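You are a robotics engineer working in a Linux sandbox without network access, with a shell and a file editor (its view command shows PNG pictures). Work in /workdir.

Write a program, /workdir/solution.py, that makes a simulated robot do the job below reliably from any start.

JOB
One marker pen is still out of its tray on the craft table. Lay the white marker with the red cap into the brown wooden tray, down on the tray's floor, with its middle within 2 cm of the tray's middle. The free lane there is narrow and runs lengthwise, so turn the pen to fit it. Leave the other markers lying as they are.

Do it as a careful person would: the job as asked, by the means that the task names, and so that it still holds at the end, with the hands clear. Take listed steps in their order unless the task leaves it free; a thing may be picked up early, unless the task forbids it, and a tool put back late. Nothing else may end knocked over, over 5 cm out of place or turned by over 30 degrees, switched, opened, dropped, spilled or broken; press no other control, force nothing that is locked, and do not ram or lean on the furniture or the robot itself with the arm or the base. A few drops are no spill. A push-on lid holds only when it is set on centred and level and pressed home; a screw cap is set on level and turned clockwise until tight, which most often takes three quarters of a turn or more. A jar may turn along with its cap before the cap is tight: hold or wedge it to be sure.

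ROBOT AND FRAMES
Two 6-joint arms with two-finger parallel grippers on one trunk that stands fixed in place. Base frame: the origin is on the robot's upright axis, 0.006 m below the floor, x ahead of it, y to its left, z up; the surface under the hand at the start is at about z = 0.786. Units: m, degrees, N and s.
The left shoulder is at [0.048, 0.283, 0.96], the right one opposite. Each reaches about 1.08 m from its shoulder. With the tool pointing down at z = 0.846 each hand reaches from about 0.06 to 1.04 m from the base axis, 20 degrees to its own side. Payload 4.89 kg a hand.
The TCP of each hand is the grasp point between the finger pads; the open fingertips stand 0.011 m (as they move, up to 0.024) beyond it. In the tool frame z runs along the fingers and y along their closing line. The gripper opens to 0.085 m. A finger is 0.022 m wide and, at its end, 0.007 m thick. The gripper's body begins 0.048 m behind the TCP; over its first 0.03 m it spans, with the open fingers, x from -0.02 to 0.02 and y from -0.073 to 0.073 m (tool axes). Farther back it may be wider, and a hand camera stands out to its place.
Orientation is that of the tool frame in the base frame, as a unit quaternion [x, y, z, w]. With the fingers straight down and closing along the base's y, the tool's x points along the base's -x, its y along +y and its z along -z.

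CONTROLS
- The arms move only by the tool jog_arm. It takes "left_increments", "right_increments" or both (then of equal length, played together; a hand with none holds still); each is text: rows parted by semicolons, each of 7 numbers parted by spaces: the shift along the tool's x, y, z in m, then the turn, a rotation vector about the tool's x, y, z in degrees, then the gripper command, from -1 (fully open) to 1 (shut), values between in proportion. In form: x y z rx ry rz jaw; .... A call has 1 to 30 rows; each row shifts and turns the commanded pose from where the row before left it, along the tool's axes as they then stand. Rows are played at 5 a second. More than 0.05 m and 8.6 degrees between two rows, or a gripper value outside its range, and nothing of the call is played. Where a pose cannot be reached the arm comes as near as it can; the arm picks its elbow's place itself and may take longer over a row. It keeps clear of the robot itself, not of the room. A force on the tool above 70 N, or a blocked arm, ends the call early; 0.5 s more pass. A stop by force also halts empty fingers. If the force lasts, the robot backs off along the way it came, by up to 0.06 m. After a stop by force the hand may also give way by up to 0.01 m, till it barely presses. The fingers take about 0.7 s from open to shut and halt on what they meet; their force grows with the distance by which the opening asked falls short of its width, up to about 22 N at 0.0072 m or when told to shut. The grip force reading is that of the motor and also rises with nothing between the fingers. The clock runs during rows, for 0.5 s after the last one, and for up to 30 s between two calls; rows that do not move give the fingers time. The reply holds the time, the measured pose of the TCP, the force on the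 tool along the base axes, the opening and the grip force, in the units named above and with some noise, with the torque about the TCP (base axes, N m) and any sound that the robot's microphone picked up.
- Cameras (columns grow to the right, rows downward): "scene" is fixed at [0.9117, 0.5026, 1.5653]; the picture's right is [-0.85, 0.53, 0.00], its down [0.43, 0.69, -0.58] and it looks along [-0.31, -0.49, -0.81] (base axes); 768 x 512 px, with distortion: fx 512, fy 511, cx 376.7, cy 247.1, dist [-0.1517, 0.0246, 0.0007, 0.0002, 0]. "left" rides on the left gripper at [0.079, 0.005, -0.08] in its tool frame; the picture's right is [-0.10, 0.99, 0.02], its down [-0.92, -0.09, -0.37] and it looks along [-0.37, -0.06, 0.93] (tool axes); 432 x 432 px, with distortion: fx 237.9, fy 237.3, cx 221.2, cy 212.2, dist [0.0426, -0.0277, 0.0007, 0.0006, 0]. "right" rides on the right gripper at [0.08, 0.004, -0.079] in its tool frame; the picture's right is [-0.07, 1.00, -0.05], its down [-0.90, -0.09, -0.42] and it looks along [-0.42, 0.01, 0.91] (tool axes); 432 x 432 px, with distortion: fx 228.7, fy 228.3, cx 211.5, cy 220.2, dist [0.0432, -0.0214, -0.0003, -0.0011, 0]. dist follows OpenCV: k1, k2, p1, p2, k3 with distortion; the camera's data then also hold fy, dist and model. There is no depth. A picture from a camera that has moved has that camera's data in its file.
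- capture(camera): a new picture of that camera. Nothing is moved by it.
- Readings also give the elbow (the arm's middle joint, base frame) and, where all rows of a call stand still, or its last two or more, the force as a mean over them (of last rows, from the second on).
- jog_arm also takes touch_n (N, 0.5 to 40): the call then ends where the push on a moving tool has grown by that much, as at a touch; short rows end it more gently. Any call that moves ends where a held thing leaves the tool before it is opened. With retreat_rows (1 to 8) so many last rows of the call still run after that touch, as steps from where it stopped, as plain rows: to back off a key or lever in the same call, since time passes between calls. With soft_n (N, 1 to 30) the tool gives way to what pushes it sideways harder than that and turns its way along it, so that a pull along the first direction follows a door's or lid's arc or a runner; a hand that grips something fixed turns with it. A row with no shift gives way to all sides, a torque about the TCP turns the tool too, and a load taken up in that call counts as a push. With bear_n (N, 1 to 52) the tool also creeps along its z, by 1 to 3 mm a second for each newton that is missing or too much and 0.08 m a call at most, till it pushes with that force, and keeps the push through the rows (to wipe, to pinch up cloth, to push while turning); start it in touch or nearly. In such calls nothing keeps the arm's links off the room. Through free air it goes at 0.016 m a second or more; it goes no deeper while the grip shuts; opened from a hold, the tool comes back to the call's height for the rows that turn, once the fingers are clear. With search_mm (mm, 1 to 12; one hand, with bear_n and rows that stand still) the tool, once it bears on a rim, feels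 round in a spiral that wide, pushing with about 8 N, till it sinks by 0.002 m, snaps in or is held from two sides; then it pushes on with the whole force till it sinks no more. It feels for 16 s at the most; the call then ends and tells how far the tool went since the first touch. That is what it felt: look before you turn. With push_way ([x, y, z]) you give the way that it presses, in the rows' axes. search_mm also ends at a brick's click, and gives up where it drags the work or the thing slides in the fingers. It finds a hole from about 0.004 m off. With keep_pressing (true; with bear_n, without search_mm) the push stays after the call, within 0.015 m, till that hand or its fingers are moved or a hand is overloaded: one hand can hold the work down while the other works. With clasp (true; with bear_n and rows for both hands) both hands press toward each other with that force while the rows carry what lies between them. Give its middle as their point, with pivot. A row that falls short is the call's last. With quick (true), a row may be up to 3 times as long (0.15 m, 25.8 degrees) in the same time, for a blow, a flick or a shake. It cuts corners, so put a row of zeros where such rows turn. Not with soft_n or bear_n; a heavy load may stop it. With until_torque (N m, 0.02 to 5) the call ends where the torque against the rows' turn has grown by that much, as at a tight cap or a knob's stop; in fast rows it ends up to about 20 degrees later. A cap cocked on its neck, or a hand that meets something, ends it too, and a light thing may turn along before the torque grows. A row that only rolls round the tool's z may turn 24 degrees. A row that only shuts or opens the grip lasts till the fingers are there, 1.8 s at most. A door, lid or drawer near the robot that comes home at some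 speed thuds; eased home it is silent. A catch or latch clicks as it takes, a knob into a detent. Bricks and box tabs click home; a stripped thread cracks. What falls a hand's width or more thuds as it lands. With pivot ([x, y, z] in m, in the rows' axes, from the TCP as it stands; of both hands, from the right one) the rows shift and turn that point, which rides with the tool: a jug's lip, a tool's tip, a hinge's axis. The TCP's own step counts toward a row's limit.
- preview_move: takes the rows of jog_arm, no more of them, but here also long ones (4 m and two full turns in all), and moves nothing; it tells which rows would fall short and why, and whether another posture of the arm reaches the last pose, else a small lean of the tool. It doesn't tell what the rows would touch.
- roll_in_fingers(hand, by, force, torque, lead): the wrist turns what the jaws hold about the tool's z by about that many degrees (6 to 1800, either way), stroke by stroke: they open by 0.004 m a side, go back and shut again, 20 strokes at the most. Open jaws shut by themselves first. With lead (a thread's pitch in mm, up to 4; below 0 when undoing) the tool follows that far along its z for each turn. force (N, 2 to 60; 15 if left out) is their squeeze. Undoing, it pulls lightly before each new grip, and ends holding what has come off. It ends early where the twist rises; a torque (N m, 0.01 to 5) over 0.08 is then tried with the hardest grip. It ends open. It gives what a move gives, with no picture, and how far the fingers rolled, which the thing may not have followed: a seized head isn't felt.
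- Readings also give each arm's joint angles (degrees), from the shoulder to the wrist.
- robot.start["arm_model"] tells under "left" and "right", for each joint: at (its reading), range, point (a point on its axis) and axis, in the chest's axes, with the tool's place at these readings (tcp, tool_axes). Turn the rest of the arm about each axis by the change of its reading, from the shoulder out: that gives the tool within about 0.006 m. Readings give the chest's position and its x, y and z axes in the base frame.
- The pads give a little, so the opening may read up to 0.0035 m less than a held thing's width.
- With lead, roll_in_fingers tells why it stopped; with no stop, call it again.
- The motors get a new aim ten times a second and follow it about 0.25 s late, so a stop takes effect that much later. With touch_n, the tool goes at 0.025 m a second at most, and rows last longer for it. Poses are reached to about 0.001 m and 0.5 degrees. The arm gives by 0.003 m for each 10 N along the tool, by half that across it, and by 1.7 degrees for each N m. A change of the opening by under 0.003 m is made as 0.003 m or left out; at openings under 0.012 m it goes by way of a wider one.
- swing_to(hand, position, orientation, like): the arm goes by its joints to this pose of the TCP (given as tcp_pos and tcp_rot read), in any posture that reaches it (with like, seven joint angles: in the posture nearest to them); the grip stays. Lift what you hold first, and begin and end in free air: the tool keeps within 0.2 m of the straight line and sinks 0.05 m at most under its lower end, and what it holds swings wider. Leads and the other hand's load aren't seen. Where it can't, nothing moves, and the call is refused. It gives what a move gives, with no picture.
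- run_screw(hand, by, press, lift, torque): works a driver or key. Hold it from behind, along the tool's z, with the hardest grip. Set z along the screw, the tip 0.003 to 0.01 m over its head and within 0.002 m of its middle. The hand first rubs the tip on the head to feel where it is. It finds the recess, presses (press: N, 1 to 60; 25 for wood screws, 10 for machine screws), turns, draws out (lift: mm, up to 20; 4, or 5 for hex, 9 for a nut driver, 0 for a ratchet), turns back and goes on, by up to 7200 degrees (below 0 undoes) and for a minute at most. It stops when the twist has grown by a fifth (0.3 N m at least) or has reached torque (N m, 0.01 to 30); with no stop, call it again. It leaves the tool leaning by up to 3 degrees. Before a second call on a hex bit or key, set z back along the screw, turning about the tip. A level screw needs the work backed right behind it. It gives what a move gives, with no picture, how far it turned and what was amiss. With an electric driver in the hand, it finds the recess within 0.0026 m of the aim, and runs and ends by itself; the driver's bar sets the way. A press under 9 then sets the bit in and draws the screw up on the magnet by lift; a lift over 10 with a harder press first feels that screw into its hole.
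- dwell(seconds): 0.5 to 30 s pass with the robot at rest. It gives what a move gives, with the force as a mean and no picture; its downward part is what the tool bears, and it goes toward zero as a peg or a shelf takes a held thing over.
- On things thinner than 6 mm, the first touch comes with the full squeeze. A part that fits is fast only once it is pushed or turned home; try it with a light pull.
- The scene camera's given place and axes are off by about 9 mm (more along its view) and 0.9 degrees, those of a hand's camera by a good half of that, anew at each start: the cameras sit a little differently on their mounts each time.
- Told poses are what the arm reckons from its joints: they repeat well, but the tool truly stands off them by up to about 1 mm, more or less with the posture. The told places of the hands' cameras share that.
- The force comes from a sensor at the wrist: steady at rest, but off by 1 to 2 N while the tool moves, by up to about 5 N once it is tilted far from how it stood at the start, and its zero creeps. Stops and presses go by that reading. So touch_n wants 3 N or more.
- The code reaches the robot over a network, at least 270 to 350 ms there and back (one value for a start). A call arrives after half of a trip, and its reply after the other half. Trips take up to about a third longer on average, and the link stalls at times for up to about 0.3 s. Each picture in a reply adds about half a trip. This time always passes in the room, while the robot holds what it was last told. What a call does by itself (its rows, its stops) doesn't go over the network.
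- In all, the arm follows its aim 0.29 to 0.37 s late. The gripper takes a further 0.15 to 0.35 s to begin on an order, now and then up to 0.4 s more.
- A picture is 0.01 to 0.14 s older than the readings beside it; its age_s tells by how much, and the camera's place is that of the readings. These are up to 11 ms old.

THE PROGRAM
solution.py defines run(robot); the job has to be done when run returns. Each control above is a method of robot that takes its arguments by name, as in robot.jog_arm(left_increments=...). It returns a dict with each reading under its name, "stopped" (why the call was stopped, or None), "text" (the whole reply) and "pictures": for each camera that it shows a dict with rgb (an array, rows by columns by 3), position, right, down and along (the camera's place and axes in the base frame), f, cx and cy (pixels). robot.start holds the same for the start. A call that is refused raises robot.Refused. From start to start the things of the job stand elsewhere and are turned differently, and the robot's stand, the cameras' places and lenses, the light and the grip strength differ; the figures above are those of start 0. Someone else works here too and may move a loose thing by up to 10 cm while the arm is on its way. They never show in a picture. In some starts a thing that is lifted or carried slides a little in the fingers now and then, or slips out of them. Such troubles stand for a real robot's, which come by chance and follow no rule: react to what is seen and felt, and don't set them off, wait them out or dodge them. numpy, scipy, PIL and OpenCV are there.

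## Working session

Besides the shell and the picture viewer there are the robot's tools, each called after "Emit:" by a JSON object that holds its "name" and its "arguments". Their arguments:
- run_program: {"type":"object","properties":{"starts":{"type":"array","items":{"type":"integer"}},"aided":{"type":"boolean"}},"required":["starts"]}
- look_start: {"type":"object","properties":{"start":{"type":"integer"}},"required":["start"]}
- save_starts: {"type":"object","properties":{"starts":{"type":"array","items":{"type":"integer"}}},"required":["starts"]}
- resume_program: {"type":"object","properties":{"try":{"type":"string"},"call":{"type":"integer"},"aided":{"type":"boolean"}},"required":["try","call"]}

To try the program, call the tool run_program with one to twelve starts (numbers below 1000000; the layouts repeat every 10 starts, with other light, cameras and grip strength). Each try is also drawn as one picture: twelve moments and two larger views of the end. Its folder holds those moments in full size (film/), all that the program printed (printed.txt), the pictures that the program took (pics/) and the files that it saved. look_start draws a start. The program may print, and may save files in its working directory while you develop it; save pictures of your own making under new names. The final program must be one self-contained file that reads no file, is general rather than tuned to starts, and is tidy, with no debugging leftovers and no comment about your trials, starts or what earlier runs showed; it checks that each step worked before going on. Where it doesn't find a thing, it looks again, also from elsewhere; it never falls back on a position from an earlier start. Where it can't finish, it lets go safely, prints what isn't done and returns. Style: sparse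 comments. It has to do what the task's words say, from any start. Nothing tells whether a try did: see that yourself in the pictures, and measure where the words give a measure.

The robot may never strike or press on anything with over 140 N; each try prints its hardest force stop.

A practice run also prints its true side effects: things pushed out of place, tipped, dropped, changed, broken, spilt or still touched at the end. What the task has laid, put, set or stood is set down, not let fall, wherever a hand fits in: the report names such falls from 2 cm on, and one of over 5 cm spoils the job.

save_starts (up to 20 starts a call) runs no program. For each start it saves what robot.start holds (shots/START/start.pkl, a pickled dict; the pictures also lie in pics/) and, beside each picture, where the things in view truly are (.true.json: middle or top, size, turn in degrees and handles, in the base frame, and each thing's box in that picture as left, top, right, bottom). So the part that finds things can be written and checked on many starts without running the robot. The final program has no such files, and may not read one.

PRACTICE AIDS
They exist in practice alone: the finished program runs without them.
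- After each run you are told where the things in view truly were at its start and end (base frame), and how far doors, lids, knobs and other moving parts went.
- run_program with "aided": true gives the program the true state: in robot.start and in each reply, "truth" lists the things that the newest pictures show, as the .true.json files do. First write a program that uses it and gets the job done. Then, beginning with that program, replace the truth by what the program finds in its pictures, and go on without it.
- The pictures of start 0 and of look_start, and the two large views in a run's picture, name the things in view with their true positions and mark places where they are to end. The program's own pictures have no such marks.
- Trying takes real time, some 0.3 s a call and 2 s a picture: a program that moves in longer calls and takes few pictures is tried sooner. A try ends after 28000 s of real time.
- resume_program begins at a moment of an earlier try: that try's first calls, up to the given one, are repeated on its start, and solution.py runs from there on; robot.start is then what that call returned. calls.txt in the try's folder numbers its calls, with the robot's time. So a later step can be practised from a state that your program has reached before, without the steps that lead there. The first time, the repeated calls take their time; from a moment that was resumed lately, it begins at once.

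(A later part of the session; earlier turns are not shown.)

View /tmp/sheet104.png

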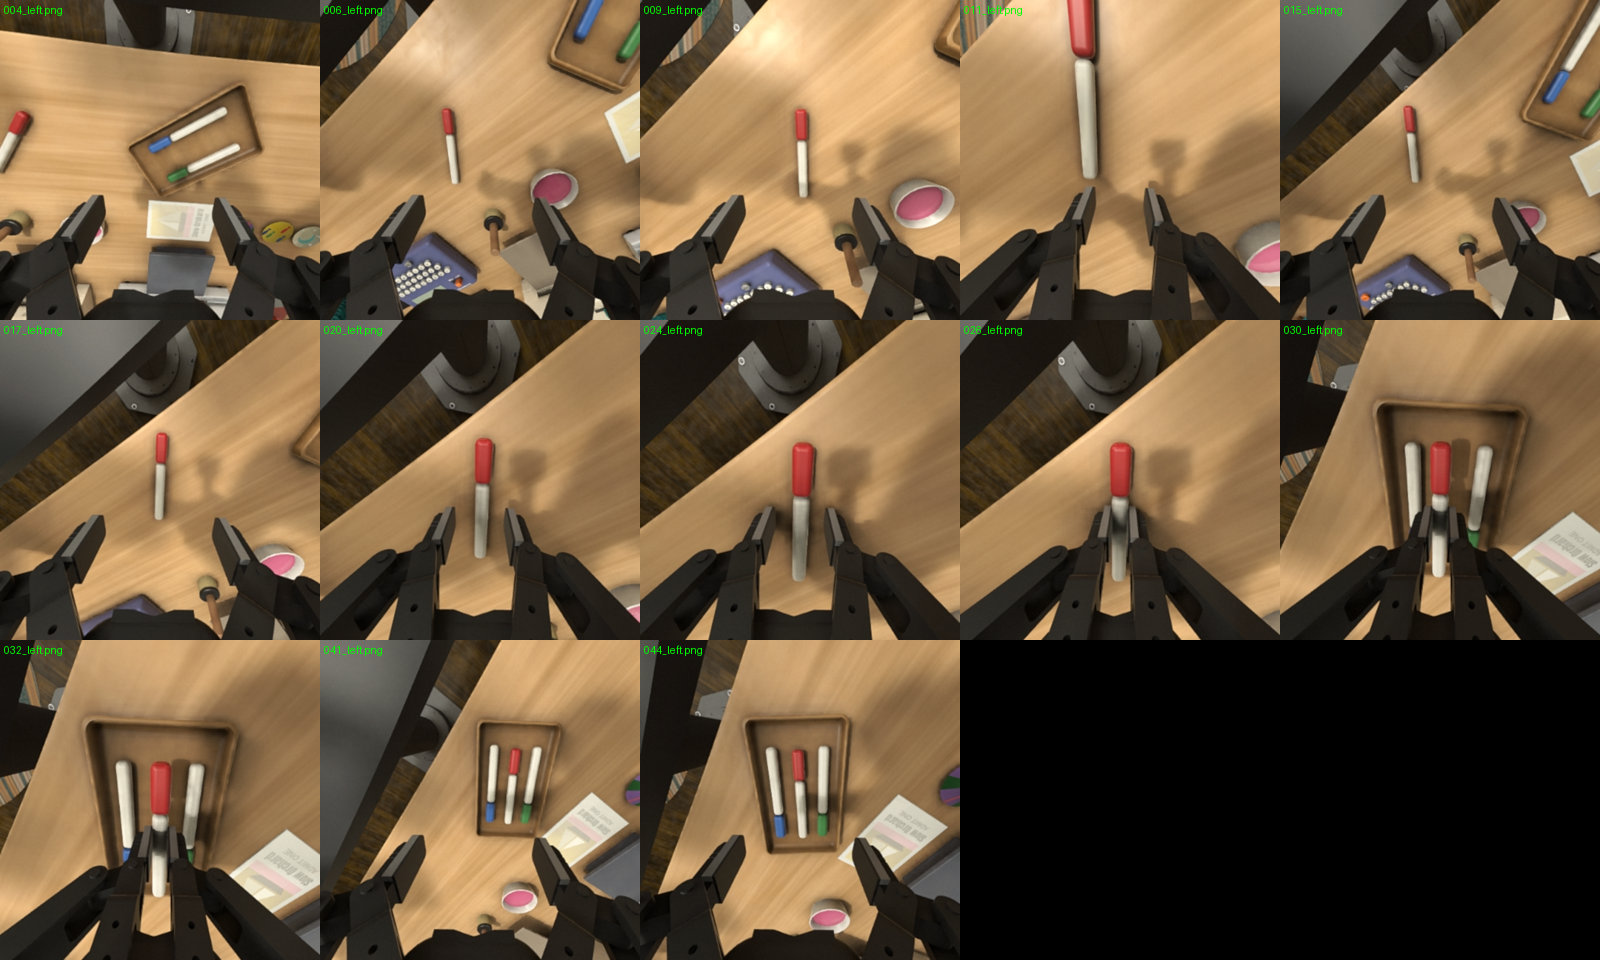

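View /tmp/sheet_end.png

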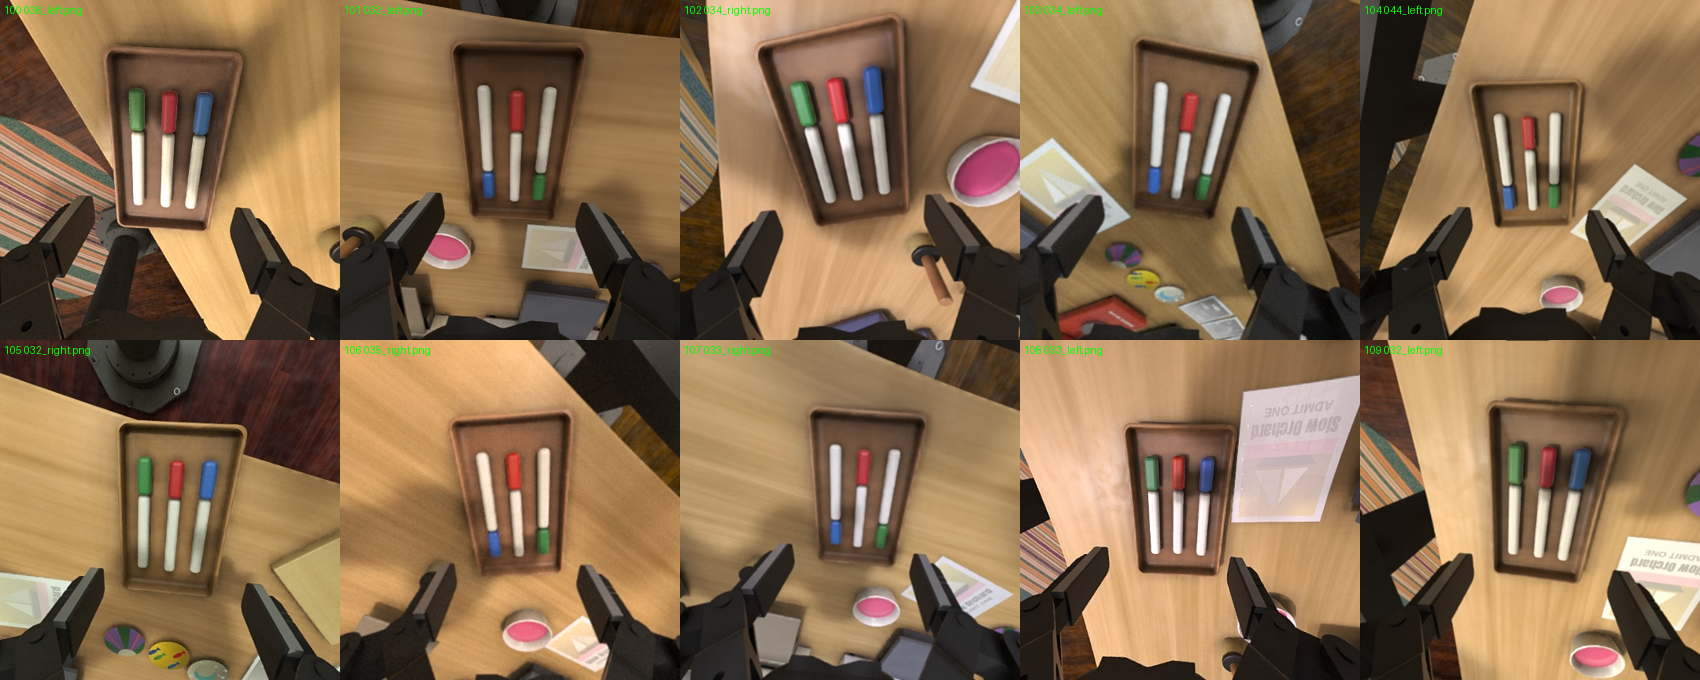

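Emit:
{"name": "run_program", "arguments": {"starts": [0,10,35]}}

```text
start 0: the program ran to its end; ended at 56 s after 28 calls; force stops 0; side effects: none; picture: runs/015_start0/film.png
truly, at the start (base frame, m): marker pen middle [0.706, -0.162, 0.793], turned 110.0 degrees; game piece tray inside top [0.901, 0.155, 0.79], turned 115.0 degrees; marker pen middle [0.887, 0.186, 0.797], turned 25.0 degrees; marker pen middle [0.915, 0.126, 0.797], turned 25.0 degrees; label maker clear button middle [0.795, -0.316, 0.825], slid to -0.0 (shut 0.0, open 0.003); label maker print button middle [0.744, -0.378, 0.825], slid to -0.0 (shut 0.0, open 0.003); label maker b key middle [0.789, -0.362, 0.825], slid to -0.0 (shut 0.0, open 0.003); label maker n key middle [0.777, -0.376, 0.825], slid to -0.0 (shut 0.0, open 0.003); label maker v key middle [0.8, -0.348, 0.825], slid to -0.0 (shut 0.0, open 0.003); label maker m key middle [0.766, -0.39, 0.825], slid to -0.0 (shut 0.0, open 0.003); label maker c key middle [0.811, -0.334, 0.825], slid to -0.0 (shut 0.0, open 0.003); label maker x key middle [0.823, -0.32, 0.825], slid to -0.0 (shut 0.0, open 0.003); label maker z key middle [0.834, -0.306, 0.825], slid to -0.0 (shut 0.0, open 0.003); label maker h key middle [0.799, -0.382, 0.825], slid to -0.0 (shut 0.0, open 0.003); label maker g key middle [0.811, -0.368, 0.825], slid to -0.0 (shut 0.0, open 0.003); label maker j key middle [0.788, -0.396, 0.825], slid to -0.0 (shut 0.0, open 0.003)
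truly, at the end (base frame, m): marker pen middle [0.9, 0.156, 0.797], turned 25.0 degrees; game piece tray inside top [0.901, 0.155, 0.79], turned 115.0 degrees; marker pen middle [0.887, 0.186, 0.797], turned 25.0 degrees; marker pen middle [0.915, 0.126, 0.797], turned 25.0 degrees; game piece tray middle [0.901, 0.155, 0.796], turned 115.0 degrees; gift card middle [0.411, -0.533, 0.786], turned -131.0 degrees; gift card middle [0.31, -0.657, 0.786], turned -126.0 degrees; rubber stamp middle [0.485, -0.696, 0.822], turned -129.0 degrees; rubber stamp middle [0.535, -0.634, 0.822], turned -129.0 degrees; knitting mill yarn guide middle [0.652, -0.719, 0.968], slid to 0.0 (shut 0.0, open 0.014); paint dauber middle [0.901, -0.102, 0.828], turned 30.0 degrees; ink pad middle [0.4, -0.769, 0.793], turned -129.0 degrees; dish of pink paint middle [1.069, -0.029, 0.798], turned 102.0 degrees; yarn ball middle [0.618, -0.547, 0.821], turned -14.0 degrees; ticket in a laminating pouch middle [1.152, 0.089, 0.786], turned 141.0 degrees; badge blank with its print middle [1.247, 0.181, 0.788], turned 80.0 degrees
truly, parts that move: label maker clear button slides from 0 (shut) to 3 (open) mm: -0 at the start, -0 to -0 on the way, -0 at the end; label maker print button slides from 0 (shut) to 3 (open) mm: -0 at the start, -0 to -0 on the way, -0 at the end; label maker b key slides from 0 (shut) to 3 (open) mm: -0 at the start, -0 to -0 on the way, -0 at the end; label maker n key slides from 0 (shut) to 3 (open) mm: -0 at the start, -0 to -0 on the way, -0 at the end; label maker v key slides from 0 (shut) to 3 (open) mm: -0 at the start, -0 to -0 on the way, -0 at the end; label maker m key slides from 0 (shut) to 3 (open) mm: -0 at the start, -0 to -0 on the way, -0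 at the end; label maker c key slides from 0 (shut) to 3 (open) mm: -0 at the start, -0 to -0 on the way, -0 at the end; label maker x key slides from 0 (shut) to 3 (open) mm: -0 at the start, -0 to -0 on the way, -0 at the end
Done: the red marker lies in the tray's free lane.

start 10: the program ran to its end; ended at 70 s after 42 calls; force stops 0; side effects: none; picture: runs/015_start10/film.png
truly, at the start (base frame, m): marker pen middle [0.706, -0.162, 0.793], turned 110.0 degrees; game piece tray inside top [0.901, 0.156, 0.79], turned 115.0 degrees; marker pen middle [0.887, 0.186, 0.797], turned 25.0 degrees; marker pen middle [0.915, 0.126, 0.797], turned 25.0 degrees; label maker print button middle [0.744, -0.378, 0.825], slid to -0.0 (shut 0.0, open 0.003); label maker clear button middle [0.795, -0.316, 0.825], slid to -0.0 (shut 0.0, open 0.003); label maker n key middle [0.777, -0.376, 0.825], slid to -0.0 (shut 0.0, open 0.003); label maker m key middle [0.766, -0.39, 0.825], slid to -0.0 (shut 0.0, open 0.003); label maker b key middle [0.789, -0.362, 0.825], slid to -0.0 (shut 0.0, open 0.003); label maker v key middle [0.8, -0.348, 0.825], slid to -0.0 (shut 0.0, open 0.003); label maker c key middle [0.811, -0.334, 0.825], slid to -0.0 (shut 0.0, open 0.003); label maker x key middle [0.823, -0.32, 0.825], slid to -0.0 (shut 0.0, open 0.003); label maker z key middle [0.834, -0.306, 0.825], slid to -0.0 (shut 0.0, open 0.003); label maker j key middle [0.788, -0.396, 0.825], slid to -0.0 (shut 0.0, open 0.003); label maker h key middle [0.799, -0.382, 0.825], slid to -0.0 (shut 0.0, open 0.003); label maker k key middle [0.777, -0.41, 0.825], slid to -0.0 (shut 0.0, open 0.003)
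truly, at the end (base frame, m): marker pen middle [0.901, 0.155, 0.797], turned 25.0 degrees; game piece tray inside top [0.901, 0.156, 0.79], turned 115.0 degrees; marker pen middle [0.887, 0.186, 0.797], turned 25.0 degrees; marker pen middle [0.915, 0.126, 0.797], turned 25.0 degrees; game piece tray middle [0.901, 0.156, 0.796], turned 115.0 degrees; gift card middle [0.411, -0.533, 0.786], turned -131.0 degrees; gift card middle [0.31, -0.657, 0.786], turned -126.0 degrees; rubber stamp middle [0.485, -0.696, 0.822], turned -129.0 degrees; rubber stamp middle [0.535, -0.634, 0.822], turned -129.0 degrees; knitting mill yarn guide middle [0.652, -0.719, 0.968], slid to 0.0 (shut 0.0, open 0.014); paint dauber middle [0.901, -0.101, 0.828], turned 30.0 degrees; ink pad middle [0.4, -0.769, 0.793], turned -129.0 degrees; yarn ball middle [0.618, -0.547, 0.821], turned -14.0 degrees; ticket in a laminating pouch middle [1.152, 0.089, 0.786], turned 141.0 degrees
truly, parts that move: label maker print button slides from 0 (shut) to 3 (open) mm: -0 at the start, -0 to -0 on the way, -0 at the end; label maker clear button slides from 0 (shut) to 3 (open) mm: -0 at the start, -0 to -0 on the way, -0 at the end; label maker n key slides from 0 (shut) to 3 (open) mm: -0 at the start, -0 to -0 on the way, -0 at the end; label maker m key slides from 0 (shut) to 3 (open) mm: -0 at the start, -0 to -0 on the way, -0 at the end; label maker b key slides from 0 (shut) to 3 (open) mm: -0 at the start, -0 to -0 on the way, -0 at the end; label maker v key slides from 0 (shut) to 3 (open) mm: -0 at the start, -0 to -0 on the way, -0 at the end; label maker c key slides from 0 (shut) to 3 (open) mm: -0 at the start, -0 to -0 on the way, -0 at the end; label maker x key slides from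 0 (shut) to 3 (open) mm: -0 at the start, -0 to -0 on the way, -0 at the end
Setback: the marker slipped out of the fingers.
Done: the red marker lies in the tray's free lane.

start 35: the program ran to its end; ended at 50 s after 27 calls; force stops 0; side effects: none; picture: runs/015_start35/film.png
truly, at the start (base frame, m): marker pen middle [0.345, -0.216, 0.794], turned 142.0 degrees; game piece tray inside top [0.41, 0.236, 0.791], turned -81.0 degrees; marker pen middle [0.415, 0.203, 0.798], turned -171.0 degrees; marker pen middle [0.404, 0.268, 0.798], turned -171.0 degrees; paint dauber middle [0.581, -0.218, 0.83], turned 85.0 degrees; badge blank with its print middle [0.637, 0.211, 0.79], turned 108.0 degrees; game piece tray middle [0.41, 0.236, 0.797], turned -81.0 degrees; badge blank with its print middle [0.646, 0.286, 0.79], turned 144.0 degrees; dish of pink paint middle [0.6, -0.109, 0.8], turned 85.0 degrees; ticket in a laminating pouch middle [0.604, 0.062, 0.788], turned -174.0 degrees; label maker q key middle [0.623, -0.421, 0.826], slid to -0.0 (shut 0.0, open 0.003); label maker a key middle [0.602, -0.429, 0.826], slid to -0.0 (shut 0.0, open 0.003); label maker z key middle [0.58, -0.436, 0.826], slid to -0.0 (shut 0.0, open 0.003); badge blank with its print middle [0.665, 0.356, 0.79], turned 165.0 degrees; label maker w key middle [0.622, -0.439, 0.826], slid to -0.0 (shut 0.0, open 0.003); label maker s key middle [0.6, -0.446, 0.826], slid to -0.0 (shut 0.0, open 0.003)
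truly, at the end (base frame, m): marker pen middle [0.415, 0.236, 0.798], turned -170.0 degrees; game piece tray inside top [0.41, 0.236, 0.791], turned -81.0 degrees; marker pen middle [0.415, 0.203, 0.798], turned -171.0 degrees; marker pen middle [0.404, 0.268, 0.798], turned -171.0 degrees; game piece tray middle [0.41, 0.236, 0.797], turned -81.0 degrees; label maker print button middle [0.547, -0.547, 0.826], slid to -0.0 (shut 0.0, open 0.003); plywood door sign middle [0.451, 0.456, 0.793], turned -128.0 degrees; badge blank with its print middle [0.637, 0.211, 0.79], turned 108.0 degrees; label maker m key middle [0.572, -0.543, 0.826], slid to -0.0 (shut 0.0, open 0.003); label maker n key middle [0.573, -0.526, 0.826], slid to -0.0 (shut 0.0, open 0.003); label maker clear button middle [0.553, -0.467, 0.826], slid to -0.0 (shut 0.0, open 0.003); label maker b key middle [0.574, -0.508, 0.826], slid to -0.0 (shut 0.0, open 0.003); badge blank with its print middle [0.646, 0.286, 0.79], turned 144.0 degrees; label maker l key middle [0.59, -0.572, 0.826], slid to -0.0 (shut 0.0, open 0.003); label maker k key middle [0.592, -0.554, 0.826], slid to -0.0 (shut 0.0, open 0.003); label maker v key middle [0.576, -0.49, 0.826], slid to -0.0 (shut 0.0, open 0.003)
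truly, parts that move: label maker q key slides from 0 (shut) to 3 (open) mm: -0 at the start, -0 to -0 on the way, -0 at the end; label maker a key slides from 0 (shut) to 3 (open) mm: -0 at the start, -0 to -0 on the way, -0 at the end; label maker z key slides from 0 (shut) to 3 (open) mm: -0 at the start, -0 to -0 on the way, -0 at the end; label maker w key slides from 0 (shut) to 3 (open) mm: -0 at the start, -0 to -0 on the way, -0 at the end; label maker s key slides from 0 (shut) to 3 (open) mm: -0 at the start, -0 to -0 on the way, -0 at the end; label maker clear button slides from 0 (shut) to 3 (open) mm: -0 at the start, -0 to -0 on the way, -0 at the end; label maker b key slides from 0 (shut) to 3 (open) mm: -0 at the start, -0 to -0 on the way, -0 at the end; label maker v key slides from 0 (shut) to 3 (open) mm: -0 at the start, -0 to -0 on the way, -0 at the end
Done: the red marker lies in the tray's free lane.
```

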